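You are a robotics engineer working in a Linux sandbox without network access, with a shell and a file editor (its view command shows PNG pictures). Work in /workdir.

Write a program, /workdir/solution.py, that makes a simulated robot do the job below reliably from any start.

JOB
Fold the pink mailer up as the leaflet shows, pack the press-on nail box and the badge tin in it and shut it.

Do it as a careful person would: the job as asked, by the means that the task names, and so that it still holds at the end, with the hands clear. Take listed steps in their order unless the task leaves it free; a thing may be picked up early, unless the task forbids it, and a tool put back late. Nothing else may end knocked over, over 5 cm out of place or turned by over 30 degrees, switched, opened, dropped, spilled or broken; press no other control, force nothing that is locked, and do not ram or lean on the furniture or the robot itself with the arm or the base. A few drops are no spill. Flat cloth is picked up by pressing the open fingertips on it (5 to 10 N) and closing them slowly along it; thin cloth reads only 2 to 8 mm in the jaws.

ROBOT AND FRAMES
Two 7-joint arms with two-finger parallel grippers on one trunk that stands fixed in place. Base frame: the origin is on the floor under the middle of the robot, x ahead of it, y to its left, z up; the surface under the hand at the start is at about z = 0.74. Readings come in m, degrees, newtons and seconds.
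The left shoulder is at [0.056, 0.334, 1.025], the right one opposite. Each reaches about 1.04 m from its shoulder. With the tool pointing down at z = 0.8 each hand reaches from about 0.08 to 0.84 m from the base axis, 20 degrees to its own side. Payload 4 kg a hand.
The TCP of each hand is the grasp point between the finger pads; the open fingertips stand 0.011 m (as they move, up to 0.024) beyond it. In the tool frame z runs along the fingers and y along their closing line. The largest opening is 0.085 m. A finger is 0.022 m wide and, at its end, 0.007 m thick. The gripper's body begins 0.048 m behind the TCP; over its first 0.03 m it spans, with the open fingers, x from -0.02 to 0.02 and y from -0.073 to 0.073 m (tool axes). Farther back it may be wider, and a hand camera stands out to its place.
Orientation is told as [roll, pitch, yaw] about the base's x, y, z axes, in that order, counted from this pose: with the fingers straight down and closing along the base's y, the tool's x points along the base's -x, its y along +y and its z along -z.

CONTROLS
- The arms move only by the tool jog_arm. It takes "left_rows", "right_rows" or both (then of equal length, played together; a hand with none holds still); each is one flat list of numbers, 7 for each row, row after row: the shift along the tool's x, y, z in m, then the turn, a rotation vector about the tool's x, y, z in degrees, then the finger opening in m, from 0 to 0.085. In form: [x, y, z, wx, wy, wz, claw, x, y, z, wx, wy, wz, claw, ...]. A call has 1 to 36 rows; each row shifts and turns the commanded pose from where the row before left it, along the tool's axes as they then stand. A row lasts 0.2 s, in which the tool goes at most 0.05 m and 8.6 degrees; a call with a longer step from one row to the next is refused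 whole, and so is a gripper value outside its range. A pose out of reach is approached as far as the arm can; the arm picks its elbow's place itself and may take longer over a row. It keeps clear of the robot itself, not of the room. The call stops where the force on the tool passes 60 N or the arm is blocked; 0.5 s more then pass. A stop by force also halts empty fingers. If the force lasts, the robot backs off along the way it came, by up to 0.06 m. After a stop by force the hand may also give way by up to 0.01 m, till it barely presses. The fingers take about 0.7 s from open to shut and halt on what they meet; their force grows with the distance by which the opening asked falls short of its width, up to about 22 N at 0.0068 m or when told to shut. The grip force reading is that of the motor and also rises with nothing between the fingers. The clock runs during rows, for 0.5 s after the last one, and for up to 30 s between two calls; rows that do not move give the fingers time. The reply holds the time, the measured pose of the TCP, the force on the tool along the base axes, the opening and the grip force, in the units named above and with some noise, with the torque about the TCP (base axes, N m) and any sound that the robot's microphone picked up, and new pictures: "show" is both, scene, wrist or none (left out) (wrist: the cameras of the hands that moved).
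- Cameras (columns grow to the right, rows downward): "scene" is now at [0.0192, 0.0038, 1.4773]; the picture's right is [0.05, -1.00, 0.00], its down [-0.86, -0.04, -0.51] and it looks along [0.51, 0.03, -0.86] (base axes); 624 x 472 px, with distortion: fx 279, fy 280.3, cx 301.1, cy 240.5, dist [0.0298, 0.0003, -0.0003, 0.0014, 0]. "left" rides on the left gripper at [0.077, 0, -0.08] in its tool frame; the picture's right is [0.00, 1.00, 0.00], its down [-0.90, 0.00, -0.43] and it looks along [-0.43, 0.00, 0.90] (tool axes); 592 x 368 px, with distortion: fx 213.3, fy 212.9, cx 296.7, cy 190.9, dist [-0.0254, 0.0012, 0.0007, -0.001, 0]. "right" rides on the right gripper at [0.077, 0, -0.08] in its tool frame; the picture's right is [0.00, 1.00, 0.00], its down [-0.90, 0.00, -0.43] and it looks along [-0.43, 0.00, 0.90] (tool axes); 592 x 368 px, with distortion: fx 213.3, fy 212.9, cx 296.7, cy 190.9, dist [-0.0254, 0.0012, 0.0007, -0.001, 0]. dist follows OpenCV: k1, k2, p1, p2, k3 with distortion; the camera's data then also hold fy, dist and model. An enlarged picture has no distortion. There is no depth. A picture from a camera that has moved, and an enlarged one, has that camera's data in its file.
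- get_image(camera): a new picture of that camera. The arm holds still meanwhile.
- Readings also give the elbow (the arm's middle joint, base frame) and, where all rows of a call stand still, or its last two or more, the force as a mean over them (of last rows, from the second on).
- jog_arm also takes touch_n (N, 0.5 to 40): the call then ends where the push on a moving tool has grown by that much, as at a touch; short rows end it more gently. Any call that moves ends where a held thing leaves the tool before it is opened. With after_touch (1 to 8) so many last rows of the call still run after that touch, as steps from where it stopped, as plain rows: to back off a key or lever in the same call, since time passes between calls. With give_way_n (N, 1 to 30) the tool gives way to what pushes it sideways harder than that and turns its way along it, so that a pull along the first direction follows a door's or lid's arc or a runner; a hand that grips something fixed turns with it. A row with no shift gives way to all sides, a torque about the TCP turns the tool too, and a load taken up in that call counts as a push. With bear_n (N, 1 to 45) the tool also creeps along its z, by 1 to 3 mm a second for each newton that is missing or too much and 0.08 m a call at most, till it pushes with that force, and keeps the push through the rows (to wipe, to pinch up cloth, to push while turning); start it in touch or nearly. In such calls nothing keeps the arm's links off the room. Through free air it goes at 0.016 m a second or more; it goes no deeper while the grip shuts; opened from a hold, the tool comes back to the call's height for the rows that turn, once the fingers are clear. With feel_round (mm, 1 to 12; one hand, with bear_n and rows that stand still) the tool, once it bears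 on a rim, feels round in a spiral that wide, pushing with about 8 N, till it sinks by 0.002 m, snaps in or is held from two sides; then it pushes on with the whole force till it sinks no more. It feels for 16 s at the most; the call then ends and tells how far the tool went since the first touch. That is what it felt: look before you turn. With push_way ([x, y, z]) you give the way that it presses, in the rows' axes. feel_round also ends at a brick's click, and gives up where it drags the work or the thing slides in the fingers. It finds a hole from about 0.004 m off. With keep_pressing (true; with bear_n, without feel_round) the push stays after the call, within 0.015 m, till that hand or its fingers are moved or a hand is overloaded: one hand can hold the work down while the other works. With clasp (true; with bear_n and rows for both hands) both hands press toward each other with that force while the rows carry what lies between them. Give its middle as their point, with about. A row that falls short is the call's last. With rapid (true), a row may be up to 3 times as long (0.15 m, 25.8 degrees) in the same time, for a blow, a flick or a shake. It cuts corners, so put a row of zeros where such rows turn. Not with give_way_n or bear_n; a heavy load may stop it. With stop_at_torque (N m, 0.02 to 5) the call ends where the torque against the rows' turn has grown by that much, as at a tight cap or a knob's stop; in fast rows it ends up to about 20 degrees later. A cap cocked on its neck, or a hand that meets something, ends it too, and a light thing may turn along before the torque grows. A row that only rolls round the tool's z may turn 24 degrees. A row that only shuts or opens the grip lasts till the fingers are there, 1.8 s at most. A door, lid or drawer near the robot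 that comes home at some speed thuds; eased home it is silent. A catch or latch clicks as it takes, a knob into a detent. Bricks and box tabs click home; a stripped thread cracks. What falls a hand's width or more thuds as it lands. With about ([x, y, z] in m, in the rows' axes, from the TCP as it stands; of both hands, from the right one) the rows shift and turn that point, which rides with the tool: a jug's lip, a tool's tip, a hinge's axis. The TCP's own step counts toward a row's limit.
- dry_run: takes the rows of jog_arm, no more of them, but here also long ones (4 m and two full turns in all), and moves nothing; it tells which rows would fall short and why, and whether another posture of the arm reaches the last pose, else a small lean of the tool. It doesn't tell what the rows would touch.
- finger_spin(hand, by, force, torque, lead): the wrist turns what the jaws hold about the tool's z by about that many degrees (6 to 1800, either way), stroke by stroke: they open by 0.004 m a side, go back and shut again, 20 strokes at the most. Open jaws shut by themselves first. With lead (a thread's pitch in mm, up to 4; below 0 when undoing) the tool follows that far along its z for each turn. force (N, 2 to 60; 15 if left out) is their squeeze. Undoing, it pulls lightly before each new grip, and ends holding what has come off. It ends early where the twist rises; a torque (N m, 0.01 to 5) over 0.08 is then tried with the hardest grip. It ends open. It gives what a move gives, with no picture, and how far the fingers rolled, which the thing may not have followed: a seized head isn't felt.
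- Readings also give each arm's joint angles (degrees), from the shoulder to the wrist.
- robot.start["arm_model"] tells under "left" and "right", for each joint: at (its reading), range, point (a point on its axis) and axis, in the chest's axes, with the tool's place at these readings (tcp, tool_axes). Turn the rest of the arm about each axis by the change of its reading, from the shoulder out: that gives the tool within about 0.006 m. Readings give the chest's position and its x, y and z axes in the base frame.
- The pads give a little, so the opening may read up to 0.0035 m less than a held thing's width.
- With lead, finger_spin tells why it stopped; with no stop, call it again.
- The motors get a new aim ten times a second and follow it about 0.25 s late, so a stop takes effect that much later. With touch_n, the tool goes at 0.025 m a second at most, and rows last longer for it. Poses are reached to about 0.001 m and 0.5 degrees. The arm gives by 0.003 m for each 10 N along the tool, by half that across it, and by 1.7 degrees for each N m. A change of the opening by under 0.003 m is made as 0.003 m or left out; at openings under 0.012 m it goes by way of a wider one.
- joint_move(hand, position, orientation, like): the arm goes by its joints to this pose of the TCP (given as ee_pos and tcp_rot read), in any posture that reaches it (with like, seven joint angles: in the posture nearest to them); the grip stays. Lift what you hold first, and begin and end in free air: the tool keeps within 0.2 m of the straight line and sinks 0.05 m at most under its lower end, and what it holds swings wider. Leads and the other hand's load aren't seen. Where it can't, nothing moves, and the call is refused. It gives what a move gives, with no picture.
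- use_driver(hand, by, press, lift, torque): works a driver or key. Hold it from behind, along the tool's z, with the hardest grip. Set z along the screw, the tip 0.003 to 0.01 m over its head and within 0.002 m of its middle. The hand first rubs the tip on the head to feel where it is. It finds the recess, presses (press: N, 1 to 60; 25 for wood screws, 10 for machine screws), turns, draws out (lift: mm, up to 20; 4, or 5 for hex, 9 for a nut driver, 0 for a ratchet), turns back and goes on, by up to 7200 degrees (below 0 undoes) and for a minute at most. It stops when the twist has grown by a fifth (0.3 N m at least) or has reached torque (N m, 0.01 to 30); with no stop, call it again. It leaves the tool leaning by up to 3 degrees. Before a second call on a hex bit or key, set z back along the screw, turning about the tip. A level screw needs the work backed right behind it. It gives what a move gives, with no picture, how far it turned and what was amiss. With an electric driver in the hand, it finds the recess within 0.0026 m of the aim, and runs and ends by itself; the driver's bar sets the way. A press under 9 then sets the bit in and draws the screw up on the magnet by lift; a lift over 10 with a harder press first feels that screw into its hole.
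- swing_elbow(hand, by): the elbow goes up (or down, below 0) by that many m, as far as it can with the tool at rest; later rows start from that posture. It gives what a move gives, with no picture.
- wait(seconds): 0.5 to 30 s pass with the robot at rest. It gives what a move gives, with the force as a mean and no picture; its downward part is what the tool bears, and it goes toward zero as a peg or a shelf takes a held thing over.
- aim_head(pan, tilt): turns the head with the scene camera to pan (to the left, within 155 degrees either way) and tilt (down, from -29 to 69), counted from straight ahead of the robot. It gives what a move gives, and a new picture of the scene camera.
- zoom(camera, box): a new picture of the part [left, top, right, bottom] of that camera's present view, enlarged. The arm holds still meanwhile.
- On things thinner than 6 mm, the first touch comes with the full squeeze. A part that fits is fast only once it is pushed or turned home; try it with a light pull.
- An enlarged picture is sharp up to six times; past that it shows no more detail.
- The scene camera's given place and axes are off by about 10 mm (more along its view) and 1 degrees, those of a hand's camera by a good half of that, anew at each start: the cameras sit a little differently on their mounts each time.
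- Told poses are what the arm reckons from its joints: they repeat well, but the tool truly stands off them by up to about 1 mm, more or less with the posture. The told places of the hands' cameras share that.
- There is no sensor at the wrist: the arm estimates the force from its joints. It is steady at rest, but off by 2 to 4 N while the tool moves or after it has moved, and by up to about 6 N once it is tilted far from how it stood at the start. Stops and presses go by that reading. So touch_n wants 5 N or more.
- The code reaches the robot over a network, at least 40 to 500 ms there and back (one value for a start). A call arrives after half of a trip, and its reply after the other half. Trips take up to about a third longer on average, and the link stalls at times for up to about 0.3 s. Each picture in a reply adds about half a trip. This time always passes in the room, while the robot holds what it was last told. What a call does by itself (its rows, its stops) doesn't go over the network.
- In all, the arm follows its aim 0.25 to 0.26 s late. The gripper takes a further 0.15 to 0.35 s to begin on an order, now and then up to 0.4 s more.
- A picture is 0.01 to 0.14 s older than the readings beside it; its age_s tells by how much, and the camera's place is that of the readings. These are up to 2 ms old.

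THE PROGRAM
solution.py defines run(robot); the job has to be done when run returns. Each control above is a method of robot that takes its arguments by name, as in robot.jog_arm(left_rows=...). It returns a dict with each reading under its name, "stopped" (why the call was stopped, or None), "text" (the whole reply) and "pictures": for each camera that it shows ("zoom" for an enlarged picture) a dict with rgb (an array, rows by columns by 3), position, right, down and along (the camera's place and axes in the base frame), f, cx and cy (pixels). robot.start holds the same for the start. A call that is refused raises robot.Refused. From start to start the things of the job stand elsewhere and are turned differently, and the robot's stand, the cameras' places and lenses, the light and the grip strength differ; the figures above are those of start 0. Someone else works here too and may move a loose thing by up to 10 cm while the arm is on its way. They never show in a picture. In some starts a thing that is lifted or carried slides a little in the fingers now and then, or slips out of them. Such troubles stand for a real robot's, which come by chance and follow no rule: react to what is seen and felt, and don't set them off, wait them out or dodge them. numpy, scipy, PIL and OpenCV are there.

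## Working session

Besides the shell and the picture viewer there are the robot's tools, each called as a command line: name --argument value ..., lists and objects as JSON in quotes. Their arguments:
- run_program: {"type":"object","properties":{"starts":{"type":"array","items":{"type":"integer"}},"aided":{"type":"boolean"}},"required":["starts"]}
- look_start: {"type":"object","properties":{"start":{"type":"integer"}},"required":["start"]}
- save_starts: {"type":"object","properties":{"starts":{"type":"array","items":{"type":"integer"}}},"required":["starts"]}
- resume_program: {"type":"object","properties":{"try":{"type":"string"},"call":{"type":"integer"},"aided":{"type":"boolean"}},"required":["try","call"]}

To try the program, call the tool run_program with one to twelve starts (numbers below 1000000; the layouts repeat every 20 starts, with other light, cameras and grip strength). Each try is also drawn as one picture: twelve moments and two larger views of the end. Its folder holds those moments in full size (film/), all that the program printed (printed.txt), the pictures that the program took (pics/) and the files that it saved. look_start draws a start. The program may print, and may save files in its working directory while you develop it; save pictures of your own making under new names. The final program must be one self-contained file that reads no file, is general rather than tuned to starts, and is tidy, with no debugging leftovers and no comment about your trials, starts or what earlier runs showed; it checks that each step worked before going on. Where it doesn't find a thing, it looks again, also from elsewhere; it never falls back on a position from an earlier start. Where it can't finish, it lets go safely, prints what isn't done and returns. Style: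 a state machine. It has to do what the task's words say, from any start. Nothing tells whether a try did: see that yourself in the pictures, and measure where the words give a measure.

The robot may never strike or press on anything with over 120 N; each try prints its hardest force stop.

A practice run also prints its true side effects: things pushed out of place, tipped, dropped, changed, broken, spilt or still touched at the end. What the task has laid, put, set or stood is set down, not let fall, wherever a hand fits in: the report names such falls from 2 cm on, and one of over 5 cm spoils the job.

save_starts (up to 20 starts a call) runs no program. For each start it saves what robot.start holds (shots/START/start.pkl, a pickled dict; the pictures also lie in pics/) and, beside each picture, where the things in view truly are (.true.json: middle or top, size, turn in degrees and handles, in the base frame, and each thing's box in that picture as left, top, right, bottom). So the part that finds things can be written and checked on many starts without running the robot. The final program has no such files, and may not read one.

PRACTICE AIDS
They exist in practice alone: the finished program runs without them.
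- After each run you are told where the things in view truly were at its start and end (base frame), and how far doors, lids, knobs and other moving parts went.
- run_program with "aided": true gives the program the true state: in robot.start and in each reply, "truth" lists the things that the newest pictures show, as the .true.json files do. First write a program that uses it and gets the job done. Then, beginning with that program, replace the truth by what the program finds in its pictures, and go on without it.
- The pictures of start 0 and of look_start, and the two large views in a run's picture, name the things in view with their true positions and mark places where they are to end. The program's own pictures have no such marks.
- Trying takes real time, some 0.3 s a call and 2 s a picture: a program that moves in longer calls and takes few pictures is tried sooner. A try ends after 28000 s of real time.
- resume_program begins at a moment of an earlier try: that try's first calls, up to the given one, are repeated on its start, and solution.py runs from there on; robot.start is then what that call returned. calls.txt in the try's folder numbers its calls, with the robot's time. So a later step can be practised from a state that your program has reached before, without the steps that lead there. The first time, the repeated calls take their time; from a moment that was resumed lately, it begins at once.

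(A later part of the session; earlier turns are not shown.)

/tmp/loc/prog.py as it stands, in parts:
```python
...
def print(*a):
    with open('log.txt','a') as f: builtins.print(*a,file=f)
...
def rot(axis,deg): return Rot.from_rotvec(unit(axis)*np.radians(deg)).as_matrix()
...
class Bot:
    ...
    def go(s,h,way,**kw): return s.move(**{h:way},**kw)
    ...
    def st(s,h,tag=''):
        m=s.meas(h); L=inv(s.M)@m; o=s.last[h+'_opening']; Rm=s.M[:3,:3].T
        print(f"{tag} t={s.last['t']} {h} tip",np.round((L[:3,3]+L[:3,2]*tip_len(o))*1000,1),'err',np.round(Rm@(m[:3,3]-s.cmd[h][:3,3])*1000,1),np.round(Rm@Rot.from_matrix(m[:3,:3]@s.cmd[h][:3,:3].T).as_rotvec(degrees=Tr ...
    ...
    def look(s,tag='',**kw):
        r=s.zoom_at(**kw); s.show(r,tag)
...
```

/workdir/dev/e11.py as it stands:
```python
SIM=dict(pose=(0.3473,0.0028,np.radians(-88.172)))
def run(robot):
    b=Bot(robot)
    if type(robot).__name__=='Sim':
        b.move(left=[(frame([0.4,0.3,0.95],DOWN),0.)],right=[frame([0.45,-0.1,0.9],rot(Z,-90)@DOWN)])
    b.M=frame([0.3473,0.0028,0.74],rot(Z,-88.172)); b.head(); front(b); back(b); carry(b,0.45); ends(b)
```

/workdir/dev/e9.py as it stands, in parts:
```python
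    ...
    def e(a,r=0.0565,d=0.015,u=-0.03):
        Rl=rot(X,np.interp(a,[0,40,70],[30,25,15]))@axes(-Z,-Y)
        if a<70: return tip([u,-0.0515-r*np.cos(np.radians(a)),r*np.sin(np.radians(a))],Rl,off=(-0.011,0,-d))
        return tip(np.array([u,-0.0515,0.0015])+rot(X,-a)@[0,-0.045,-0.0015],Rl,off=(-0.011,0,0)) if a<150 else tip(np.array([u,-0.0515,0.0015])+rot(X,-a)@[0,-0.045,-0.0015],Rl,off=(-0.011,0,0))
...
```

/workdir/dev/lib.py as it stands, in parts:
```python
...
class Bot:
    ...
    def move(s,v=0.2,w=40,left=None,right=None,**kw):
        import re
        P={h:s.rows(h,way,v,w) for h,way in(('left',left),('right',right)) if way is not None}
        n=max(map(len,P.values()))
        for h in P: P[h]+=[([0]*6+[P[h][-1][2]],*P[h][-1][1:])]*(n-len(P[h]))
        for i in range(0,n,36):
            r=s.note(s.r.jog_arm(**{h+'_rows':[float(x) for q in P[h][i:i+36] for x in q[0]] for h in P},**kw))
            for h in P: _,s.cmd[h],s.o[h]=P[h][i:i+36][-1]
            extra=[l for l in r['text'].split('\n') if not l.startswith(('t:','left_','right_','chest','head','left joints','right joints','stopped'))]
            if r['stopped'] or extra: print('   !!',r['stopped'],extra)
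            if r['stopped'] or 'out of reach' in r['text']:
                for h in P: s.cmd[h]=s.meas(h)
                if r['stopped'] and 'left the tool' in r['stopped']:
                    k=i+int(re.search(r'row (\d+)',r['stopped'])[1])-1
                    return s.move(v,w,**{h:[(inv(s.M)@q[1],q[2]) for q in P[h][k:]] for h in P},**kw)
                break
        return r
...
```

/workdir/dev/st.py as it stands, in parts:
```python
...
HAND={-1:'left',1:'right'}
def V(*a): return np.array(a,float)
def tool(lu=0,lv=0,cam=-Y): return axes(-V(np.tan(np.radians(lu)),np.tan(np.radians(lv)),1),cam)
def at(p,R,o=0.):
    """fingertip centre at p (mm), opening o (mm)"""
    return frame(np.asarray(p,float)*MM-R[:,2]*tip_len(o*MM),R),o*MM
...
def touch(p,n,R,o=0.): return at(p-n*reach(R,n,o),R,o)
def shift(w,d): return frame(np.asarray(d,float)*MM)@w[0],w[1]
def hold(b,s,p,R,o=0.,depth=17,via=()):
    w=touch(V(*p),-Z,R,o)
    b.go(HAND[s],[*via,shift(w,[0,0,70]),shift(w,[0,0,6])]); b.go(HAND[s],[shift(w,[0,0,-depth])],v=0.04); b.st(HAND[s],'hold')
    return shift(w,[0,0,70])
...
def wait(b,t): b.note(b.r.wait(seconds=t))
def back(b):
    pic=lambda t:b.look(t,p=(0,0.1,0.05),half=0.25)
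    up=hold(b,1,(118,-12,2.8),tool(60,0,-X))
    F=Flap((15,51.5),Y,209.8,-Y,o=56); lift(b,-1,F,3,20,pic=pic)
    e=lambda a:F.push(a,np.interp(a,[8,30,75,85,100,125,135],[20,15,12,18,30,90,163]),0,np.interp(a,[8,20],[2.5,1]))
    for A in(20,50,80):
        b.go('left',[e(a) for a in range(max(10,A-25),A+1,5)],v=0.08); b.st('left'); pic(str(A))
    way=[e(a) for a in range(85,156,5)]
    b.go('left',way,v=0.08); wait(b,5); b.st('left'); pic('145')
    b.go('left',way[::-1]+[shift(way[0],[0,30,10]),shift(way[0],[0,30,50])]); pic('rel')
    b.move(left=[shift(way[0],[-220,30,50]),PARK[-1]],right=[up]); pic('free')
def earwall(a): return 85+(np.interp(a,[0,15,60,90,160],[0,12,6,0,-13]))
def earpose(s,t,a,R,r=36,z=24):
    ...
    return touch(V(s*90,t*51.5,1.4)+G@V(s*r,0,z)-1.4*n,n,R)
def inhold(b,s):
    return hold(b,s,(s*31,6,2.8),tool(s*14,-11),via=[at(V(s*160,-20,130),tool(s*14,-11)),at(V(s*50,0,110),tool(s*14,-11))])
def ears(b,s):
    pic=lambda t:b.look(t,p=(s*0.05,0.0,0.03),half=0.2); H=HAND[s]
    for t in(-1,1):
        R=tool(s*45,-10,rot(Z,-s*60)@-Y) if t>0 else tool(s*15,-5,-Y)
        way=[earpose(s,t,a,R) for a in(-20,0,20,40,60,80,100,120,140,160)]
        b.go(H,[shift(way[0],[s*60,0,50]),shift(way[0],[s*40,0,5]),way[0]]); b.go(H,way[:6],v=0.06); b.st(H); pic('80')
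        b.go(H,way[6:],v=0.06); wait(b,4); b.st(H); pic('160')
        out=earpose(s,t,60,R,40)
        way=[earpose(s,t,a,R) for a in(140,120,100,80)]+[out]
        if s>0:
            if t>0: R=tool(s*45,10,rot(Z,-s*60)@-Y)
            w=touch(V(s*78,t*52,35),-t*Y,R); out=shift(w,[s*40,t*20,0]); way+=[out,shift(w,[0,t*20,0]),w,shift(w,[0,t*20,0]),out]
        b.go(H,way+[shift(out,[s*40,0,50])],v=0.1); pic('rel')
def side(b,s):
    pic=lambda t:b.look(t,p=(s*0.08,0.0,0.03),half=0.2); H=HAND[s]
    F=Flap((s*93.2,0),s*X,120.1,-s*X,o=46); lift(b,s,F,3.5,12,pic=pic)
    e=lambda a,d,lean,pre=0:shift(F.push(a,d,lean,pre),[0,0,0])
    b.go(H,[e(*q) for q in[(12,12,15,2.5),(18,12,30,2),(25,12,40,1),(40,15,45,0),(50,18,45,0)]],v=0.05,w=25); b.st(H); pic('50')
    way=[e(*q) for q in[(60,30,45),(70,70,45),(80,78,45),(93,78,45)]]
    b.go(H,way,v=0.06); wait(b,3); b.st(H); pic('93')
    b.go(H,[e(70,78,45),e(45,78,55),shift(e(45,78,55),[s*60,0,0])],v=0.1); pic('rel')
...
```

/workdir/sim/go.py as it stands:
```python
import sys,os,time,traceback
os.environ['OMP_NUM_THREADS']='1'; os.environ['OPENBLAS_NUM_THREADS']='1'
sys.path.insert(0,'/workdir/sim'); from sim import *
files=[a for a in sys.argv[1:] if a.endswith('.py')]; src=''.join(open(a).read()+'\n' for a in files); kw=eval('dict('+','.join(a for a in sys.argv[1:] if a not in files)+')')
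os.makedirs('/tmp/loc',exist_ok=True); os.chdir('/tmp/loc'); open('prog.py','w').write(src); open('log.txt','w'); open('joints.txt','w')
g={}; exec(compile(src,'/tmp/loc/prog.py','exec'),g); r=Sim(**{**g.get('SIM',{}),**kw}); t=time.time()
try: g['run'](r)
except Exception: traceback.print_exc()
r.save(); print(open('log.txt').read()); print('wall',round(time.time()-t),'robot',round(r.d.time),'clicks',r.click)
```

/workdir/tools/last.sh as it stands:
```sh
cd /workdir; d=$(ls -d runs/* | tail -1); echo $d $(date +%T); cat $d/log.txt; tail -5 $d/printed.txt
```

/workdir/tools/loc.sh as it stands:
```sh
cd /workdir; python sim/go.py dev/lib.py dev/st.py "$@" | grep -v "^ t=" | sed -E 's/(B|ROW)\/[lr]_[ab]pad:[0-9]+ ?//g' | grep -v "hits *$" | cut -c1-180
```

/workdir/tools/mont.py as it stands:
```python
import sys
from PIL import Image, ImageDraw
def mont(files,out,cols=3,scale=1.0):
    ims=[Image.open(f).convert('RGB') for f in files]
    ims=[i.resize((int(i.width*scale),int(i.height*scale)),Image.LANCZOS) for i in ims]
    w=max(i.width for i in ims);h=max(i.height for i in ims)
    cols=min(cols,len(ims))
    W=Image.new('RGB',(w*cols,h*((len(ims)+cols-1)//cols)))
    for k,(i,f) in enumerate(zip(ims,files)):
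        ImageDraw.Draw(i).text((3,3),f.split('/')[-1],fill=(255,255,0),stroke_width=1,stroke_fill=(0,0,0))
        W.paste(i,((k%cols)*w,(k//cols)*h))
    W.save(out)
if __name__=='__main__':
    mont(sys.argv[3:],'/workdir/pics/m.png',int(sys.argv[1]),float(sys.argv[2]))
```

```bash
cd /workdir; sed -n '18,45p' /tmp/loc/log.txt | cut -c1-150
```

```text
hold t=35.6 right tip [118.1 -12.   12. ] err [ 0.3 -0.  16.3] [0.  0.9 0. ] F [ 0.7 -0.  35.8] o 0.0002
pre t=40.2 left tip [ 13.6 273.   -0.1] err [-0.7  3.8  0.1] [ 0.2  0.  -0.5] F [-1.7  8.4  0.2] o 0.0549
edge off -1.2
A t=42.6 left tip [ 12.1 272.1  10.2] err [-0.7  2.2 -0. ] [ 0.1  0.  -0.3] F [-1.6  4.7 -0. ] o 0.0548
LOOK A 42.6 BW=3 FW=88 L=3 |-0 -1 2 y-87.9 t0
     hits B/r_apad:11 B/r_bpad:11 ROW/r_apad:10 ROW/r_bpad:10 TF/l_apad:9 l_bpad/table:1
B t=44.9 left tip [ 15.3 270.3   1.7] err [ 0.3  2.2 -0. ] [-0.   0.   0.3] F [ 0.7  4.8 -0. ] o 0.0547
LOOK B 44.9 BW=4 FW=88 L=3 |-0 -1 1 y-87.7 t0
     hits TF/l_apad:4 ROW/r_apad:10 ROW/r_bpad:10 TF/l_bpad:5
 t=46.4 left tip [ 15.  258.7  53.6] err [ 0.   0.7 -0.3] [0.  0.  0.1] F [ 0.1  1.5 -0.7] o 0.0546
LOOK 20 46.4 BW=12 FW=88 L=10 TF=3 |-0 -1 2 y-87.6 t0
     hits TF/l_apad:0 TF/l_bpad:5 ROW/r_apad:10 ROW/r_bpad:10
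 t=49.3 left tip [ 15.  197.1 146.2] err [ 0.   0.5 -0.2] [0.  0.  0.1] F [ 0.1  1.2 -0.5] o 0.0546
LOOK 50 49.3 BW=41 FW=88 L=11 TF=3 |-0 -1 2 y-87.6 t0
     hits TF/l_bpad:2 ROW/r_apad:10 ROW/r_bpad:10
 t=52.2 left tip [ 15.   99.6 191.8] err [0.  0.6 0.3] [-0.  -0.   0.1] F [0.  1.4 0.6] o 0.0547
LOOK 80 52.2 BW=71 FW=88 L=11 TF=3 |-0 -1 1 y-87.6 t0
     hits TF/l_bpad:1 ROW/r_apad:10 ROW/r_bpad:10
 t=63.3 left tip [14.9 26.7 38. ] err [-0.1  6.9 15.4] [ 1.1  0.  -0. ] F [-0.2 15.1 33.9] o 0.0567
LOOK 145 63.3 BW=41 FW=127 L=141 TF=-49 |-0 -1 1 y-87.6 t0
     hits TF/l_bpad:5 ROW/r_apad:10 ROW/r_bpad:10 L/l_bpad:20 L/l_apad:21 FW/TF:9 BW/LLW:70 BW/RLW:70
LOOK rel 67.2 BW=54 FW=85 L=87 TF=-23 |-0 -1 1 y-87.6 t0
     hits FW/TF:6 BW/LLW:71 BW/RLW:71 L/l_apad:12 L/l_bpad:12 ROW/r_apad:10 ROW/r_bpad:10 TF/l_bpad:1
LOOK free 69.7 BW=54 FW=85 L=87 TF=-23 |-0 -1 1 y-87.6 t0
     hits ROW/r_apad:8 ROW/r_bpad:8
 t=72.6 right tip [ 30.  -55.   24.5] err [ 0.  -0.1  0.1] [-0.  0.  0.] F [ 0.  -0.2  0.3] o 0.0023
mailer at [  0.4496   0.0265 -89.9337] 5
hold t=81.2 right tip [31.7  4.1  6. ] err [ 0.6 -2.1 16.5] [ 0.6 -0.2 -0.2] F [ 1.  -4.7 36.3] o 0.0002
```

```bash
cd /workdir; python - <<'E'
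s=open('dev/st.py').read()
s=s.replace("np.interp(a,[8,30,75,85,100,125,135],[20,15,12,18,30,90,163])","np.interp(a,[8,30,75,85,100,150],[20,15,12,16,20,22])")
s=s.replace("way=[e(a) for a in range(85,156,5)]","way=[e(a) for a in range(85,151,5)]")
open('dev/st.py','w').write(s)
E
sh tools/loc.sh dev/e11.py | grep -v "^hold\|^pre\|^A t\|^B t" | sed -E 's/\|-?0 -?0 1 y-90.0 t0//' | grep -E "LOOK (145|rel|fl|do|ne|sh|fr)|!!|wall|coupler|knuckle|cam|box|edge" | head -40
```

```text
edge off -0.8
LOOK 145 25.4 FW=146 LFE=-7 RFE=-7 |0 0 1 y-88.2 t0
LOOK rel 28.3 FW=88 |0 0 1 y-88.2 t0
edge off -1.2
LOOK 145 63.3 BW=137 FW=87 L=17 TF=3 |-0 -1 1 y-87.6 t0
LOOK rel 67.0 BW=81 FW=87 L=5 TF=2 |-0 -1 2 y-87.6 t0
LOOK free 69.5 BW=81 FW=87 L=5 TF=2 |-0 -1 1 y-87.6 t0
LOOK rel 94.2 BW=71 FW=73 L=3 LFE=94 
LOOK rel 107.6 BW=65 FW=73 L=3 LBE=89 LFE=94 
LOOK rel 127.9 BW=66 FW=85 L=3 LBE=89 LFE=91 RFE=94 
LOOK rel 143.3 BW=71 FW=85 L=5 LBE=89 LFE=91 RBE=89 RFE=94 |-1 1 1 y-89.2 t0
     hits RBE/r_apad:2 RLW/r_aknuckle:5 RLW/r_bknuckle:9 BW/r_bback:17 RBE/r_bback:3
edge off -1.5
LOOK rel 161.1 BW=71 FW=85 L=5 LBE=89 LFE=91 RBE=91 RFE=93 ROW=49 |-1 1 1 y-89.2 t0
edge off -0.5
LOOK rel 186.2 BW=71 FW=85 L=5 LBE=91 LFE=91 LOW=49 RBE=90 RFE=93 ROW=49 |-1 1 1 y-89.2 t0
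LOOK flat 193.8 BW=71 FW=85 L=5 LBE=93 LFE=92 LIW=27 LOW=91 LWT=65 RBE=90 RFE=93 ROW=49 |-0 1 1 y-89.2 t0
LOOK down 195.1 BW=71 FW=85 L=5 LBE=88 LFE=92 LIW=73 LOW=87 LWT=72 RBE=90 RFE=93 ROW=49 |-0 1 1 y-89.2 t0
LOOK near 196.2 BW=71 FW=85 L=5 LBE=90 LFE=90 LIW=102 LOW=89 LWT=71 RBE=90 RFE=93 ROW=49 |-0 1 1 y-89.2 t0
LOOK shut 197.3 BW=71 FW=85 L=5 LBE=90 LFE=89 LIW=110 LOW=89 LWT=70 RBE=90 RFE=93 ROW=49 |-0 1 1 y-89.2 t0
LOOK free 198.8 BW=71 FW=85 L=5 LBE=87 LFE=89 LIW=63 LOW=60 LWT=42 RBE=90 RFE=93 ROW=49 |-0 1 1 y-89.2 t0
   !! force []
   !! force []
LOOK flat 206.6 BW=72 FW=82 L=4 LBE=80 LFE=89 LIW=75 LOW=55 LWT=42 RBE=90 RFE=89 ROW=85 |-1 1 1 y-89.1 t0
LOOK down 207.9 BW=71 FW=82 L=4 LBE=86 LFE=89 LIW=74 LOW=57 LWT=43 RBE=90 RFE=89 RIW=8 ROW=78 RWT=7 |-6 1 1 y-89.2 t0
     hits LBE/LIW:6 LIW/l_bpad:4 RIW/r_bknuckle:7 RIW/r_palm:16 RWT/r_bpad:1
LOOK near 209.0 BW=71 FW=82 L=4 LBE=86 LFE=89 LIW=74 LOW=57 LWT=43 RBE=90 RFE=89 RIW=2 ROW=83 RWT=4 |-6 1 1 y-89.2 t0
     hits LBE/LIW:4 LIW/l_bpad:3 RWT/r_bpad:2 RIW/r_palm:22 RIW/r_bknuckle:12 RIW/r_bpad:1
LOOK shut 210.1 BW=71 FW=82 L=4 LBE=86 LFE=89 LIW=74 LOW=57 LWT=43 RBE=90 RFE=88 ROW=87 |-6 1 1 y-89.2 t0
     hits LBE/LIW:4 LIW/l_bpad:3 RWT/r_bpad:2 RIW/r_palm:28 RIW/r_bknuckle:12 RIW/r_bpad:2 RFE/ROW:9 RFE/r_apad:11 
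LOOK free 211.6 BW=71 FW=82 L=4 LBE=95 LFE=89 LIW=73 LOW=61 LWT=43 RBE=90 RFE=88 RIW=4 ROW=76 RWT=4 |-6 1 8 y-89.3 t4
     hits RFE/ROW:2 RFE/r_apad:3 LBE/LIW:5 LIW/l_bpad:4 RWT/r_bpad:4 RIW/r_palm:23 RIW/r_bknuckle:2 RIW/r_bpad:2
   !! force []
LOOK done 212.4 BW=71 FW=82 L=4 LBE=98 LFE=89 LIW=76 LOW=62 LWT=41 RBE=90 RFE=88 RIW=3 ROW=66 RWT=3 |-6 1 1 y-89.3 t0
wall 18 robot 212 clicks set()
```

```bash
cd /workdir; python - <<'E'
s=open('dev/st.py').read()
s=s.replace("if t>0: R=tool(s*45,10,rot(Z,-s*60)@-Y)","if t>0: R=tool(s*45,35,-s*X)")
s=s.replace("out=shift(w,[s*40,t*20,0]); way+=[out,shift(w,[0,t*20,0]),w,shift(w,[0,t*20,0]),out]","out=shift(w,[s*40,t*30,0]); way+=[out,shift(w,[0,t*30,0]),w,shift(w,[0,t*30,0]),out]")
s=s.replace("way=[e(a) for a in range(85,151,5)]","way=[e(a) for a in range(88,149,5)]")
open('dev/st.py','w').write(s)
E
sh tools/loc.sh dev/e11.py | grep -v "^hold\|^pre\|^A t\|^B t" | sed -E 's/\|-?0 -?0 1 y-90.0 t0//' | grep -E "LOOK (145|rel|fl|do|ne|sh|fr)|!!|wall|coupler|knuckle|cam|box|edge" | head -30
```

```text
edge off -0.8
LOOK 145 25.4 FW=146 LFE=-7 RFE=-7 |0 0 1 y-88.2 t0
LOOK rel 28.3 FW=88 |0 0 1 y-88.2 t0
edge off -1.2
LOOK 145 62.9 BW=137 FW=87 L=15 TF=3 |-0 -1 1 y-87.6 t0
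LOOK rel 66.4 BW=80 FW=87 L=3 TF=2 |-0 -1 2 y-87.6 t0
LOOK free 68.9 BW=80 FW=87 L=3 TF=2 |-0 -1 1 y-87.6 t0
LOOK rel 93.6 BW=71 FW=73 L=2 LFE=94 
LOOK rel 107.0 BW=65 FW=73 L=2 LBE=89 LFE=94 
     hits LFE/l_acoupler:2 RFE/r_apad:2 RFE/r_aback:2
     hits LFE/l_acoupler:1 RFE/r_aback:2 RFE/r_apad:2
LOOK rel 127.7 BW=66 FW=85 L=2 LBE=89 LFE=93 RFE=93 |-0 0 1 y-89.6 t0
     hits RFE/r_apad:2 RFE/r_aback:1 FW/r_apad:7 FW/r_bpad:1 LFE/l_acoupler:7
LOOK rel 144.7 BW=81 FW=85 L=3 LBE=89 LFE=93 RBE=87 RFE=93 RLW=4 |-6 8 1 y-81.7 t0
     hits RBE/r_apad:3 RLW/r_bcoupler:16 RBE/r_bpad:17 B/LBE:2 B/RBE:2 L/l_box:1
edge off -5.5
LOOK rel 162.3 BW=81 FW=84 L=3 LBE=89 LFE=92 RBE=87 RFE=90 RLW=4 |-6 8 1 y-81.7 t0
edge off -4.2
     hits RFE/r_bcoupler:4 LIW/l_apad:1 LIW/l_bpad:3
     hits RFE/r_bcoupler:1 LIW/l_bpad:3 LIW/l_apad:1
     hits RFE/r_bcoupler:1 LIW/l_apad:0 LIW/l_bpad:0
     hits RFE/r_bcoupler:1 LBE/l_bpad:2 LLW/l_bcoupler:7 LFE/l_apad:0
LOOK rel 187.4 BW=80 FW=84 L=3 LBE=88 LFE=94 RBE=87 RFE=75 RLW=4 |-6 8 1 y-81.9 t0
     hits RFE/r_bcoupler:1 LLW/l_bcoupler:5 LBE/l_bpad:1
LOOK flat 195.0 BW=80 FW=84 L=3 LBE=88 LFE=94 RBE=87 RFE=75 RLW=4 |-6 8 1 y-81.9 t0
     hits RFE/r_bcoupler:1
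LOOK down 196.3 BW=79 FW=84 L=3 LBE=88 LFE=94 RBE=87 RFE=75 RLW=4 |-6 8 1 y-81.9 t0
     hits RFE/r_bcoupler:1 LBE/l_apad:5
LOOK near 197.4 BW=79 FW=84 L=3 LBE=93 LFE=95 RBE=87 RFE=75 RLW=4 |-6 8 1 y-81.9 t0
     hits RFE/r_bcoupler:1 LBE/l_apad:5 LFE/l_apad:0
```

```bash
cd /workdir; python - <<'E'
s=open('dev/st.py').read()
a=s.index('def earwall'); z=s.index('def inhold')
s=s[:a]+s[z:]
a=s.index('def ears'); z=s.index('def side')
s=s[:a]+'''def crimp(b,s,P,e,n,R,depth,gap,dwell,pic,r=22,h=22,clear=32,span=60,far=65):
    H=HAND[s]; w=lambda a,c,o=span:at(P+e*a+n*(c-o/2),R,o)
    b.go(H,[w(far,-clear),w(r,-clear)]); b.go(H,[w(r,h),w(-depth,h)],v=0.06); b.st(H); pic('in')
    b.go(H,[w(-depth,gap-1.4,gap)],v=0.02); wait(b,dwell); b.st(H); pic('pinch')
    b.go(H,[w(-depth,h,h+10)],v=0.02); b.go(H,[w(far,h,h+10)],v=0.1); pic('rel')
def ears(b,s):
    pic=lambda t:b.look(t,p=(s*0.05,0.0,0.03),half=0.2); H=HAND[s]
    R=tool(s*70,0,Z); b.go(H,[at(V(s*190,-90,70),R,60)])
    for t in(-1,1):
        G=rot(X,-t*3); crimp(b,s,V(s*90,t*51.5,1.4)+G@Z*23,s*X,G@(-t*Y),G@R,31,19,4,pic)
    b.go(H,[at(V(s*220,30,70),R,46)])
'''+s[z:]
open('dev/st.py','w').write(s)
E
cat > tools/f.sh <<'E'
grep -v "^hold\|^pre\|^A t\|^B t" | sed -E 's/\|-?0 -?0 1 y-90.0 t0//' | grep -E "LOOK (145|rel|fl|do|ne|sh|fr|pin)|!!|wall|coupler|knuckle|cam|box|edge|Error" | head -${1:-40}
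E
sh tools/loc.sh dev/e11.py | sh tools/f.sh
```

```text
edge off -0.8
LOOK 145 25.4 FW=146 LFE=-7 RFE=-7 |0 0 1 y-88.2 t0
LOOK rel 28.3 FW=88 |0 0 1 y-88.2 t0
edge off -1.2
LOOK 145 62.9 BW=137 FW=87 L=15 TF=3 |-0 -1 1 y-87.6 t0
LOOK rel 66.4 BW=80 FW=87 L=3 TF=2 |-0 -1 2 y-87.6 t0
LOOK free 68.9 BW=80 FW=87 L=3 TF=2 |-0 -1 1 y-87.6 t0
     hits FW/r_apad:12 FW/r_bpad:12 LFE/l_bback:22 LFE/LOW:21 FW/l_bback:17 LFE/l_bfollower:4 LFE/l_bcoupler:1
LOOK pinch 92.8 BW=72 FW=100 L=2 LFE=24 LOW=-2 |5 13 2 y-99.1 t0
     hits FW/l_bback:7 LFE/LOW:18 LFE/l_bcoupler:5 LFE/l_bfollower:11
LOOK rel 95.0 BW=72 FW=88 L=2 LFE=9 |6 14 1 y-100.2 t0
     hits LBE/l_bpad:2 LBE/l_bknuckle:4
LOOK pinch 104.9 BW=98 FW=87 L=-3 LBE=3 LFE=9 |4 4 1 y-93.7 t0
     hits LBE/l_bknuckle:2 BW/l_bpad:11 LBE/l_bpad:6 L/r_box:5
LOOK rel 107.1 BW=79 FW=87 LFE=9 |3 4 1 y-93.5 t0
     hits BW/l_bpad:8 L/r_box:1 LBE/l_bknuckle:1 LBE/l_bpad:6
     hits RFE/r_aback:16 RFE/ROW:19 LFE/LOW:3 FW/r_aback:14 RFE/r_afollower:5 RFE/r_acoupler:2
LOOK pinch 127.3 BW=75 FW=98 L=2 LFE=9 RFE=26 |-5 18 2 y-83.6 t0
     hits FW/r_aback:4 RFE/ROW:18 RFE/r_acoupler:4 RFE/r_afollower:9 LFE/LOW:2
LOOK rel 129.5 BW=75 FW=88 L=2 LFE=9 RFE=10 |-6 19 1 y-82.6 t0
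     hits table/tin:2 r_box/tin:1 RBE/r_apad:2 RBE/r_aknuckle:3
LOOK pinch 139.4 BW=102 FW=87 L=-3 LFE=9 RBE=2 RFE=10 |-3 10 1 y-89.0 t0
     hits RBE/r_aknuckle:2 BW/r_apad:20 RBE/r_apad:6 L/l_box:3
LOOK rel 141.6 BW=79 FW=87 LFE=9 RFE=10 |-3 9 1 y-89.3 t0
     hits BW/r_apad:9 L/l_box:1 RBE/r_apad:6
edge off -3.3
LOOK rel 160.5 BW=79 FW=70 LFE=9 RBE=2 RFE=13 RIW=-2 RWT=14 |-3 9 1 y-89.3 t0
edge off 1.4
LOOK rel 185.6 BW=79 FW=70 LBE=2 LFE=9 LIW=-2 LWT=14 RBE=2 RFE=13 RWT=15 |-3 9 1 y-89.3 t0
LOOK flat 193.2 BW=79 FW=70 LBE=2 LFE=9 LWT=16 RBE=2 RFE=13 RWT=15 |-3 9 1 y-89.3 t0
LOOK down 194.5 BW=79 FW=70 LBE=2 LFE=9 LWT=16 RBE=2 RFE=13 RWT=15 |-3 9 1 y-89.3 t0
LOOK near 195.6 BW=79 FW=70 LBE=2 LFE=9 LWT=16 RBE=2 RFE=13 RWT=15 |-3 9 1 y-89.3 t0
LOOK shut 196.7 BW=79 FW=70 LBE=2 LFE=9 LWT=16 RBE=2 RFE=13 RWT=15 |-3 9 1 y-89.3 t0
LOOK free 198.2 BW=79 FW=70 LBE=2 LFE=9 LWT=16 RBE=2 RFE=13 RWT=15 |-3 9 1 y-89.3 t0
LOOK flat 207.0 BW=79 FW=70 LBE=2 LFE=8 LWT=16 RBE=2 RFE=13 RWT=15 |-3 9 1 y-89.3 t0
LOOK down 208.3 BW=79 FW=70 LBE=2 LFE=8 LWT=16 RBE=2 RFE=13 RWT=15 |-3 9 1 y-89.3 t0
LOOK near 209.4 BW=79 FW=70 LBE=2 LFE=8 LWT=16 RBE=2 RFE=13 RWT=15 |-3 9 1 y-89.3 t0
LOOK shut 210.5 BW=79 FW=70 LBE=2 LFE=8 LWT=16 RBE=2 RFE=13 RWT=15 |-3 9 1 y-89.3 t0
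LOOK free 212.0 BW=79 FW=70 LBE=2 LFE=8 LWT=16 RBE=2 RFE=13 RWT=15 |-3 9 1 y-89.3 t0
LOOK done 214.3 BW=79 FW=70 LBE=2 LFE=8 LWT=16 RBE=2 RFE=13 RWT=15 |-3 9 1 y-89.3 t0
```

```bash
cd /workdir; python - <<'E'
s=open('dev/st.py').read()
a=s.index('def ears'); z=s.index('def side')
s=s[:a]+'''def earwall(t,a): return (88 if t<0 else 81)+np.interp(a,[-25,0,15,60,90,160],[-8,-5,5,3,0,-7])
def eartool(s,t,a):
    if t<0: return tool(s*18,np.interp(a,[30,130],[-12,4]))
    return tool(s*45,np.interp(a,[30,130],[0,-12]),rot(Z,-s*60)@-Y)
def earpose(s,t,a,r=37):
    G=rot(X,t*(earwall(t,a)-90))@rot(Z,-s*t*a); n=G@(-t*Y)
    return touch(V(s*90,t*51.5,1.4)+G@V(s*r,0,0)*[1,1,0]+Z*(10 if t<0 else 14)-1.4*n,n,eartool(s,t,a))
def ears(b,s):
    pic=lambda t:b.look(t,p=(s*0.05,0.0,0.03),half=0.2); H=HAND[s]
    for t in(-1,1):
        way=[earpose(s,t,a) for a in(-25,0,20,40,60,80,100,120,140,158)]
        b.go(H,[shift(way[0],[s*50,0,70]),shift(way[0],[s*40,0,10]),way[0]]); b.go(H,way[:6],v=0.06); b.st(H); pic('80')
        b.go(H,way[6:],v=0.06); wait(b,4); b.st(H); pic('pinch')
        out=earpose(s,t,60,40); way=[earpose(s,t,a) for a in(140,120,100,80)]+[out]
        if s>0:
            if t<0: w=touch(V(78,-54,30),Y,tool(18,-12)); way+=[shift(w,[45,0,0]),shift(w,[45,-25,0]),shift(w,[0,-25,0]),w,shift(w,[0,-25,0]),shift(w,[45,-25,0])]
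            else: w=touch(V(105,57,115),-Y,eartool(s,t,0)); way+=[shift(w,[70,-40,-60]),shift(w,[70,70,0]),shift(w,[0,70,0]),w,shift(w,[0,40,0]),shift(w,[70,40,0])]
        b.go(H,way+[shift(out,[s*50,0,70])],v=0.1); pic('rel')
'''+s[z:]
s=s.replace("hold(b,s,(s*31,6,2.8),tool(s*14,-11),","hold(b,s,(s*27,6,2.8),tool(s*12,-11),")
open('dev/st.py','w').write(s)
E
sh tools/loc.sh dev/e11.py | sh tools/f.sh; grep -A1 "LOOK 80" /tmp/loc/log.txt | tail -12 | sed -E 's/(B|ROW)\/[lr]_[ab]pad:[0-9]+ ?//g'
```

```text
edge off -0.8
LOOK 145 25.4 FW=146 LFE=-7 RFE=-7 |0 0 1 y-88.2 t0
LOOK rel 28.3 FW=88 |0 0 1 y-88.2 t0
edge off -1.2
LOOK 145 62.9 BW=137 FW=87 L=15 TF=3 |-0 -1 1 y-87.6 t0
LOOK rel 66.4 BW=80 FW=87 L=3 TF=2 |-0 -1 2 y-87.6 t0
LOOK free 68.9 BW=80 FW=87 L=3 TF=2 |-0 -1 1 y-87.6 t0
LOOK pinch 91.5 BW=71 FW=81 L=2 LFE=155 
LOOK rel 94.0 BW=71 FW=81 L=2 LFE=90 
LOOK pinch 105.3 BW=71 FW=81 L=2 LBE=150 LFE=90 
LOOK rel 107.8 BW=71 FW=81 L=2 LBE=87 LFE=90 
LOOK pinch 124.0 BW=71 FW=81 L=2 LBE=87 LFE=90 RFE=155 
LOOK rel 129.5 BW=71 FW=83 L=2 LBE=87 LFE=90 RFE=90 
LOOK pinch 140.8 BW=71 FW=83 L=2 LBE=87 LFE=90 RBE=150 RFE=90 
LOOK rel 148.3 BW=80 FW=83 L=3 LBE=87 LFE=90 RBE=87 RFE=90 RLW=2 
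edge off -0.7
LOOK rel 166.1 BW=80 FW=83 L=3 LBE=87 LFE=90 RBE=89 RFE=90 ROW=49 
edge off -0.6
LOOK rel 191.4 BW=80 FW=83 L=3 LBE=89 LFE=90 LOW=49 RBE=89 RFE=90 ROW=49 |0 -0 1 y-89.9 t0
LOOK flat 199.0 BW=80 FW=83 L=3 LBE=90 LFE=90 LIW=12 LOW=91 LWT=77 RBE=89 RFE=90 ROW=49 |0 -0 1 y-89.9 t0
LOOK down 200.3 BW=80 FW=83 L=3 LBE=90 LFE=90 LIW=47 LOW=90 LWT=96 RBE=89 RFE=90 ROW=49 |0 -0 1 y-89.9 t0
LOOK near 201.4 BW=80 FW=83 L=3 LBE=89 LFE=90 LIW=77 LOW=90 LWT=95 RBE=89 RFE=90 ROW=49 |0 -0 1 y-89.9 t0
LOOK shut 202.5 BW=80 FW=83 L=3 LBE=89 LFE=89 LIW=91 LOW=90 LWT=91 RBE=89 RFE=90 ROW=49 |0 -0 1 y-89.9 t0
LOOK free 204.0 BW=80 FW=83 L=3 LBE=89 LFE=89 LIW=90 LOW=90 LWT=90 RBE=89 RFE=90 ROW=49 |0 -0 1 y-89.9 t0
LOOK flat 212.8 BW=80 FW=83 L=2 LBE=89 LFE=89 LIW=91 LOW=90 LWT=91 RBE=91 RFE=91 RIW=12 ROW=91 RWT=77 
LOOK down 214.1 BW=80 FW=83 L=2 LBE=89 LFE=89 LIW=91 LOW=90 LWT=91 RBE=90 RFE=91 RIW=47 ROW=90 RWT=96 
LOOK near 215.2 BW=80 FW=83 L=2 LBE=89 LFE=89 LIW=91 LOW=90 LWT=91 RBE=89 RFE=91 RIW=77 ROW=90 RWT=95 
LOOK shut 216.3 BW=80 FW=83 L=2 LBE=89 LFE=89 LIW=91 LOW=90 LWT=91 RBE=89 RFE=89 RIW=91 ROW=90 RWT=91 
LOOK free 217.8 BW=80 FW=83 L=2 LBE=89 LFE=89 LIW=91 LOW=90 LWT=91 RBE=89 RFE=89 RIW=90 ROW=90 RWT=90 |-0 -0 2 y-90.0 t0
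LOOK done 220.1 BW=80 FW=83 L=2 LBE=89 LFE=89 LIW=90 LOW=90 LWT=90 RBE=89 RFE=89 RIW=90 ROW=90 RWT=90 
wall 17 robot 220 clicks {'L', 'R'}
--
LOOK 80 85.6 BW=71 FW=85 L=2 LFE=84 |0 -0 1 y-90.0 t0
     hits FW/r_apad:12 FW/r_bpad:12 LFE/l_bpad:2 LFE/l_bback:2
--
LOOK 80 99.6 BW=75 FW=81 L=2 LBE=79 LFE=90 |0 -0 1 y-90.0 t0
     hits LBE/l_apad:2 LBE/l_aback:2 LBE/l_bpad:2
--
LOOK 80 118.1 BW=71 FW=85 L=2 LBE=87 LFE=90 RFE=84 |0 -0 1 y-90.0 t0
     hits RFE/r_apad:2 RFE/r_aback:2
--
LOOK 80 135.1 BW=75 FW=83 L=2 LBE=87 LFE=90 RBE=79 RFE=90 |0 -0 1 y-90.0 t0
     hits RBE/r_bpad:2 RBE/r_bback:2 RBE/r_apad:2
```

```bash
cd /workdir; sed -i "s/if r\['stopped'\] or extra:/extra=[l for l in extra if not l.startswith('stops so')]\n            if r['stopped'] or extra:/" dev/lib.py; cat dev/lib.py dev/st.py dev/e11.py > solution.py; python -c "import ast;ast.parse(open('solution.py').read())"
```

```text
(no output)
```

resume_program --try "015_start8" --call 7 --aided true

```text
start 8: the program ran to its end; ended at 315 s after 140 calls; force stops 0; side effects: order box left side is still touched; order box left inner is still touched; picture: runs/020_start8/film.png
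truly, at the start (base frame, m): pink mailer middle [0.43, 0.044, 0.741], turned -79.0 degrees; press-on nail box middle [0.503, 0.353, 0.749], turned 23.0 degrees; pink mailer inside top [0.434, 0.045, 0.743], turned -79.0 degrees; badge tin middle [0.524, -0.273, 0.749], turned -112.0 degrees; pink mailer left back ear middle [0.488, 0.169, 0.741], turned to 0.0 degrees (shut 90.0, open 0.0); pink mailer left inner wall middle [0.396, 0.227, 0.741], turned to -0.0 degrees (shut 90.0, open 0.0); pink mailer left wall top middle [0.402, 0.196, 0.741], turned to -0.0 degrees (shut 90.0, open 0.0); pink mailer left lid wing middle [0.569, 0.175, 0.741], turned to 0.0 degrees (shut 90.0, open 0.0); pink mailer left outer wall middle [0.408, 0.164, 0.741], turned to -0.0 degrees (shut 90.0, open 0.0); pink mailer back wall middle [0.51, 0.059, 0.741], turned to -0.0 degrees (shut 90.0, open 0.0); pink mailer left front ear middle [0.332, 0.14, 0.741], turned to -0.0 degrees (shut 90.0, open 0.0); pink mailer right inner wall middle [0.465, -0.139, 0.741], turned to -0.0 degrees (shut 90.0, open 0.0); pink mailer right wall top middle [0.459, -0.108, 0.741], turned to -0.0 degrees (shut 90.0, open 0.0); pink mailer lid middle [0.587, 0.073, 0.741], turned to -0.0 degrees (shut 90.0, open 0.0); pink mailer right outer wall middle [0.453, -0.077, 0.741], turned to -0.0 degrees (shut 90.0, open 0.0); pink mailer right front ear middle [0.373, -0.081, 0.741], turned to -0.0 degrees (shut 90.0, open 0.0)
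truly, at the end (base frame, m): pink mailer middle [0.423, 0.166, 0.937], turned -90.0 degrees; press-on nail box middle [0.503, 0.353, 0.749], turned 23.0 degrees; pink mailer inside top [0.428, 0.166, 0.937], turned -90.0 degrees; badge tin middle [0.524, -0.273, 0.749], turned -112.0 degrees; pink mailer left wall top middle [0.444, 0.27, 0.959], turned to 71.2 degrees (shut 90.0, open 0.0); pink mailer left inner wall middle [0.434, 0.258, 0.936], turned to 108.9 degrees (shut 90.0, open 0.0); pink mailer left outer wall middle [0.434, 0.264, 0.932], turned to 89.9 degrees (shut 90.0, open 0.0); pink mailer left front ear middle [0.403, 0.265, 0.945], turned to 89.5 degrees (shut 90.0, open 0.0); pink mailer front wall middle [0.381, 0.182, 0.98], turned to 81.6 degrees (shut 90.0, open 0.0); pink mailer left back ear middle [0.498, 0.263, 0.874], turned to 0.3 degrees (shut 90.0, open 0.0); pink mailer back wall middle [0.499, 0.157, 0.911], turned to -0.7 degrees (shut 90.0, open 0.0); pink mailer right inner wall middle [0.434, 0.095, 0.994], turned to 107.2 degrees (shut 90.0, open 0.0); pink mailer right wall top middle [0.443, 0.1, 1.019], turned to 71.7 degrees (shut 90.0, open 0.0); pink mailer right front ear middle [0.402, 0.095, 1.005], turned to 89.4 degrees (shut 90.0, open 0.0); pink mailer left lid wing middle [0.573, 0.245, 0.85], turned to 0.2 degrees (shut 90.0, open 0.0); pink mailer right outer wall middle [0.433, 0.087, 0.994], turned to 89.7 degrees (shut 90.0, open 0.0)
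truly, parts that move: pink mailer left back ear turns from 90 (shut) to 0 (open) degrees: 0 at the start, 0 to 0.3 on the way, 0.3 at the end; pink mailer left inner wall turns from 90 (shut) to 0 (open) degrees: -0 at the start, -0 to 109.9 on the way, 108.9 at the end; pink mailer left wall top turns from 90 (shut) to 0 (open) degrees: -0 at the start, -0.4 to 79.1 on the way, 71.2 at the end; pink mailer left lid wing turns from 90 (shut) to 0 (open) degrees: 0 at the start, 0 to 0.2 on the way, 0.2 at the end; pink mailer left outer wall turns from 90 (shut) to 0 (open) degrees: -0 at the start, -0 to 92.8 on the way, 89.9 at the end; pink mailer back wall turns from 90 (shut) to 0 (open) degrees: -0 at the start, -0.7 to 0.1 on the way, -0.7 at the end; pink mailer left front ear turns from 90 (shut) to 0 (open) degrees: -0 at the start, -27.9 to 154.3 on the way, 89.5 at the end; pink mailer right inner wall turns from 90 (shut) to 0 (open) degrees: -0 at the start, -0 to 109.1 on the way, 107.2 at the end
```

```bash
. /workdir/tools/last.sh | grep -v "^hold\|^pre\|^A t\|^B t" | sed -E 's/\|-?[01] -?[01] 1 y-90.0 t0//' | awk '/LOOK rel/{n++} n>=8||!/^ t=/' | cut -c1-170
```

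```text
runs/020_start8 00:55:56
edge off -3.3
LOOK A 27.7 FW=3 |-0 3 1 y-88.0 t0
LOOK B 30.2 FW=3 |-1 4 1 y-88.0 t0
LOOK 35 33.4 FW=30 |-1 5 1 y-88.0 t0
LOOK 145 43.2 FW=147 LFE=-28 RFE=-28 |-1 6 1 y-88.0 t0
LOOK rel 47.0 FW=86 LFE=-12 RFE=-12 |-1 6 1 y-88.0 t0
   !! stopped in row 2 (right hand): the held thing left the tool; the commanded pose is now the measured one []
edge off -2.9
LOOK A 69.0 FW=86 RFE=-12 |-1 5 2 y-88.0 t0
LOOK B 72.2 FW=86 RFE=-12 |-1 5 2 y-88.0 t0
LOOK 20 74.8 FW=86 RFE=-12 |-1 5 2 y-88.0 t0
LOOK 50 78.7 FW=86 RFE=-12 |-1 5 2 y-88.0 t0
LOOK 80 82.5 FW=86 RFE=-12 |-1 5 2 y-88.0 t0
LOOK 145 95.1 FW=86 LFE=-12 RFE=-12 |-2 5 2 y-88.0 t0
LOOK rel 99.7 FW=86 LFE=-12 RFE=-12 |-2 5 2 y-88.0 t0
LOOK free 103.2 FW=86 LFE=-12 RFE=-12 |-1 5 2 y-88.0 t0
mailer at [  0.4498   0.002  -90.    ] 5
LOOK 80 127.7 FW=87 LFE=81 RFE=-12 
LOOK pinch 135.3 FW=81 LFE=154 RFE=-12 
LOOK rel 138.9 FW=81 LFE=90 RFE=-12 
LOOK 80 145.8 FW=81 LFE=90 RFE=-12 
LOOK pinch 153.4 FW=81 LFE=90 RFE=-12 
LOOK rel 157.0 FW=81 LFE=90 RFE=-12 
LOOK 80 170.6 FW=87 LFE=90 RFE=82 
LOOK pinch 179.1 FW=80 LFE=90 RFE=156 
LOOK rel 185.6 FW=82 LFE=90 RFE=92 
LOOK 80 192.8 FW=82 LFE=90 RFE=92 
LOOK pinch 200.3 FW=82 LFE=90 RFE=92 
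LOOK rel 208.9 FW=82 LFE=90 RFE=92 
edge off 0.7
LOOK A 217.1 FW=82 LFE=90 RFE=92 RIW=2 ROW=4 RWT=3 
LOOK B 220.0 FW=82 LFE=90 RFE=92 RIW=3 ROW=3 RWT=4 
LOOK 50 224.0 FW=82 LFE=90 RFE=92 RIW=8 ROW=44 RWT=8 
LOOK 93 230.9 FW=82 LFE=90 RFE=102 ROW=92 
LOOK rel 234.3 FW=82 LFE=90 RFE=92 ROW=50 
edge off 0.3
LOOK A 251.2 FW=82 LFE=90 LIW=2 LOW=4 LWT=2 RFE=92 ROW=50 
LOOK B 254.0 FW=82 LFE=90 LIW=2 LOW=4 LWT=3 RFE=92 ROW=50 
LOOK 50 258.8 FW=82 LFE=90 LIW=7 LOW=43 LWT=8 RFE=92 ROW=50 
LOOK 93 265.7 FW=82 LFE=90 LOW=90 RFE=92 ROW=50 
LOOK rel 268.4 FW=82 LFE=90 LOW=49 RFE=92 ROW=50 
 t=277.8 left tip [-74.9  -4.4  53.9] err [-1.5  0.6  0.4] [ 0.1 -0.1 -0.3] F [-2.2 -0.5  2.5] o 0.0504
LOOK flat 277.8 FW=81 LFE=110 LIW=11 LOW=93 LWT=76 RFE=92 ROW=50 
 t=280.0 left tip [-81.1  -4.2  26.1] err [-1.3  0.8 -0.3] [-0.  -0.2 -0. ] F [-0.2 -1.8  5. ] o 0.036
LOOK down 280.0 FW=81 LFE=96 LIW=67 LOW=91 LWT=79 RFE=92 ROW=50 
 t=282.0 left tip [-87.3  -4.6  23.5] err [0.2 0.5 1.5] [-0.1 -0.1  0.2] F [ 1.2 -2.2  6.6] o 0.0168
LOOK near 282.0 FW=81 LFE=89 LIW=91 LOW=89 LWT=78 RFE=92 ROW=50 
 t=285.6 left tip [-90.9  -4.1  23.3] err [-0.9  0.9  1.4] [ 0.  -0.   0.1] F [ 1.  -1.7  4.7] o 0.0092
LOOK shut 285.6 FW=81 LFE=90 LIW=109 LOW=90 LWT=71 RFE=92 ROW=50 
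LOOK free 289.2 FW=82 LFE=89 LIW=108 LOW=90 LWT=71 RFE=92 ROW=50 
 t=294.4 left tip [-91.1  -4.4  23.4] err [-1.   0.4  2.6] [0.3 0.1 0.2] F [-1.  -2.8 12. ] o 0.0092
 t=300.9 right tip [73.  -4.8 55.2] err [-0.4  0.2  1.6] [-0.1  0.3 -0.3] F [1.4 0.8 2.6] o 0.0504
LOOK flat 300.9 FW=82 LFE=90 LIW=110 LOW=90 LWT=71 RFE=111 RIW=12 ROW=93 RWT=74 |-1 -1 2 y-90.0 t0
 t=303.1 right tip [79.4 -4.7 27.8] err [-0.5  0.4  1.4] [-0.2  0.2 -0.3] F [-1.   0.7  4.2] o 0.036
LOOK down 303.1 FW=82 LFE=90 LIW=110 LOW=90 LWT=70 RFE=95 RIW=62 ROW=91 RWT=81 
 t=305.2 right tip [86.9 -5.  24.7] err [-0.6  0.1  2.7] [-0.2  0.1 -0.3] F [-1.  -1.2  5. ] o 0.0168
LOOK near 305.2 FW=82 LFE=90 LIW=110 LOW=90 LWT=70 RFE=90 RIW=89 ROW=89 RWT=79 
 t=307.1 right tip [90.1 -4.9 24.7] err [0.1 0.2 2.8] [-0.2  0.1 -0.3] F [ 1.4 -1.3  6. ] o 0.0096
LOOK shut 307.1 FW=82 LFE=90 LIW=110 LOW=90 LWT=70 RFE=90 RIW=109 ROW=90 RWT=71 
LOOK free 310.4 FW=82 LFE=90 LIW=110 LOW=90 LWT=70 RFE=89 RIW=107 ROW=90 RWT=72 |-0 0 2 y-90.0 t0
LOOK done 314.4 FW=82 LFE=90 LIW=109 LOW=90 LWT=71 RFE=89 RIW=107 ROW=90 RWT=72 |-164 -27 197 y-90.0 t28
```

```bash
cd /workdir; d=runs/020_start8; head -22 $d/log.txt | cut -c1-150; ls $d; ls $d/pics/*.png | tail -12; python tools/mont.py 3 0.9 $(ls $d/pics/*.png | tail -11 | sed -n '2p;4p;5p;8p;9p;10p'); tail -24 $d/calls.txt; python -c "
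import pickle; s=pickle.load(open('shots/8/start.pkl','rb')); print(s.keys())"
```

```text
hold t=20.2 right tip [-1.4 19.9  7.8] err [-1.5 -1.  16.5] [-0.4 -0.4  0.4] F [ 5.8 -4.1 33.4] o 0.0844
pre t=25.4 left tip [   1.2 -118.7    1.2] err [ 0.5 -3.7  1.2] [-0.4 -0.2 -0.6] F [-0.1 -7.8  3.6] o 0.046
edge off -3.3
A t=27.7 left tip [   1.2 -118.4    2. ] err [ 0.5 -4.6 -0.5] [-0.6 -0.  -0.6] F [-0.7 -8.3  1.6] o 0.046
LOOK A 27.7 FW=3 |-0 3 1 y-88.0 t0
B t=30.2 left tip [  -0.7 -116.1    1.3] err [-0.7 -3.8 -0.7] [-0.6  0.  -0.2] F [-1.3 -8.8  1.9] o 0.046
LOOK B 30.2 FW=3 |-1 4 1 y-88.0 t0
 t=33.4 left tip [  -0.5 -106.3   22.2] err [-0.6 -3.5 -0.8] [-0.4 -0.2 -0.4] F [-1.2 -9.4 -0.1] o 0.046
LOOK 35 33.4 FW=30 |-1 5 1 y-88.0 t0
 t=43.2 left tip [  0.6 -18.8  25.6] err [ 0.6 -0.9  5.3] [ 0.6 -0.  -0.2] F [-1.6 -4.6 11.7] o 0.0464
LOOK 145 43.2 FW=147 LFE=-28 RFE=-28 |-1 6 1 y-88.0 t0
LOOK rel 47.0 FW=86 LFE=-12 RFE=-12 |-1 6 1 y-88.0 t0
   !! stopped in row 2 (right hand): the held thing left the tool; the commanded pose is now the measured one []
hold t=60.4 right tip [118.  -12.4  11.6] err [ 0.3 -0.4 15.7] [0.6 1.6 0.1] F [ 5.7  4.8 40.1] o 0.0
pre t=65.8 left tip [ 13.5 271.3   2.7] err [-0.9  2.1  2.7] [ 0.3  0.  -0.2] F [-0.8  2.1  4.4] o 0.056
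edge off -2.9
A t=69.0 left tip [ 12.6 268.4  11.9] err [-0.3  0.2  1.4] [ 0.2 -0.1  0.1] F [-1.6 -1.1  2.6] o 0.056
LOOK A 69.0 FW=86 RFE=-12 |-1 5 2 y-88.0 t0
B t=72.2 left tip [ 14.5 266.7   2.8] err [-0.5  0.3  0.8] [0.  0.  0.2] F [-1.6  1.4  3.2] o 0.056
LOOK B 72.2 FW=86 RFE=-12 |-1 5 2 y-88.0 t0
 t=74.8 left tip [ 14.5 255.9  54.4] err [-0.5 -0.4  0.2] [ 0.1 -0.  -0. ] F [-1.3  0.5  1.6] o 0.056
LOOK 20 74.8 FW=86 RFE=-12 |-1 5 2 y-88.0 t0
calls.txt
film
film.png
joints.txt
log.txt
pics
printed.txt
solution.py
runs/020_start8/pics/153_zoom.png
runs/020_start8/pics/156_zoom.png
runs/020_start8/pics/159_zoom.png
runs/020_start8/pics/161_zoom.png
runs/020_start8/pics/163_zoom.png
runs/020_start8/pics/165_zoom.png
runs/020_start8/pics/171_zoom.png
runs/020_start8/pics/173_zoom.png
runs/020_start8/pics/175_zoom.png
runs/020_start8/pics/177_zoom.png
runs/020_start8/pics/179_zoom.png
runs/020_start8/pics/182_zoom.png
124 278.2 s zoom
125 280.0 s jog_arm
126 280.4 s zoom
127 282.0 s jog_arm
128 282.4 s zoom
129 285.6 s jog_arm
130 285.9 s zoom
131 289.2 s jog_arm
132 289.5 s zoom
133 293.3 s jog_arm
134 294.4 s jog_arm
135 296.4 s jog_arm
136 300.9 s jog_arm
137 301.3 s zoom
138 303.1 s jog_arm
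139 303.5 s zoom
140 305.2 s jog_arm
141 305.5 s zoom
142 307.1 s jog_arm
143 307.6 s zoom
144 310.4 s jog_arm
145 310.8 s zoom
146 314.4 s jog_arm
147 314.8 s zoom
dict_keys(['stopped', 'text', 't', 'left_ee_pos', 'left_tcp_rot', 'left_contact_force', 'left_ft_torque', 'left_opening', 'left_grasp_force', 'left_joint angles', 'left_elbow', 'right_ee_pos', 'right_tcp_rot', 'right_contact_force', 'right_ft_torque', 'right_opening', 'right_grasp_force', 'right_joint angles', 'right_elbow', 'chest position', 'chest axes', 'head pan, tilt', 'pictures', 'arm_model'])
```

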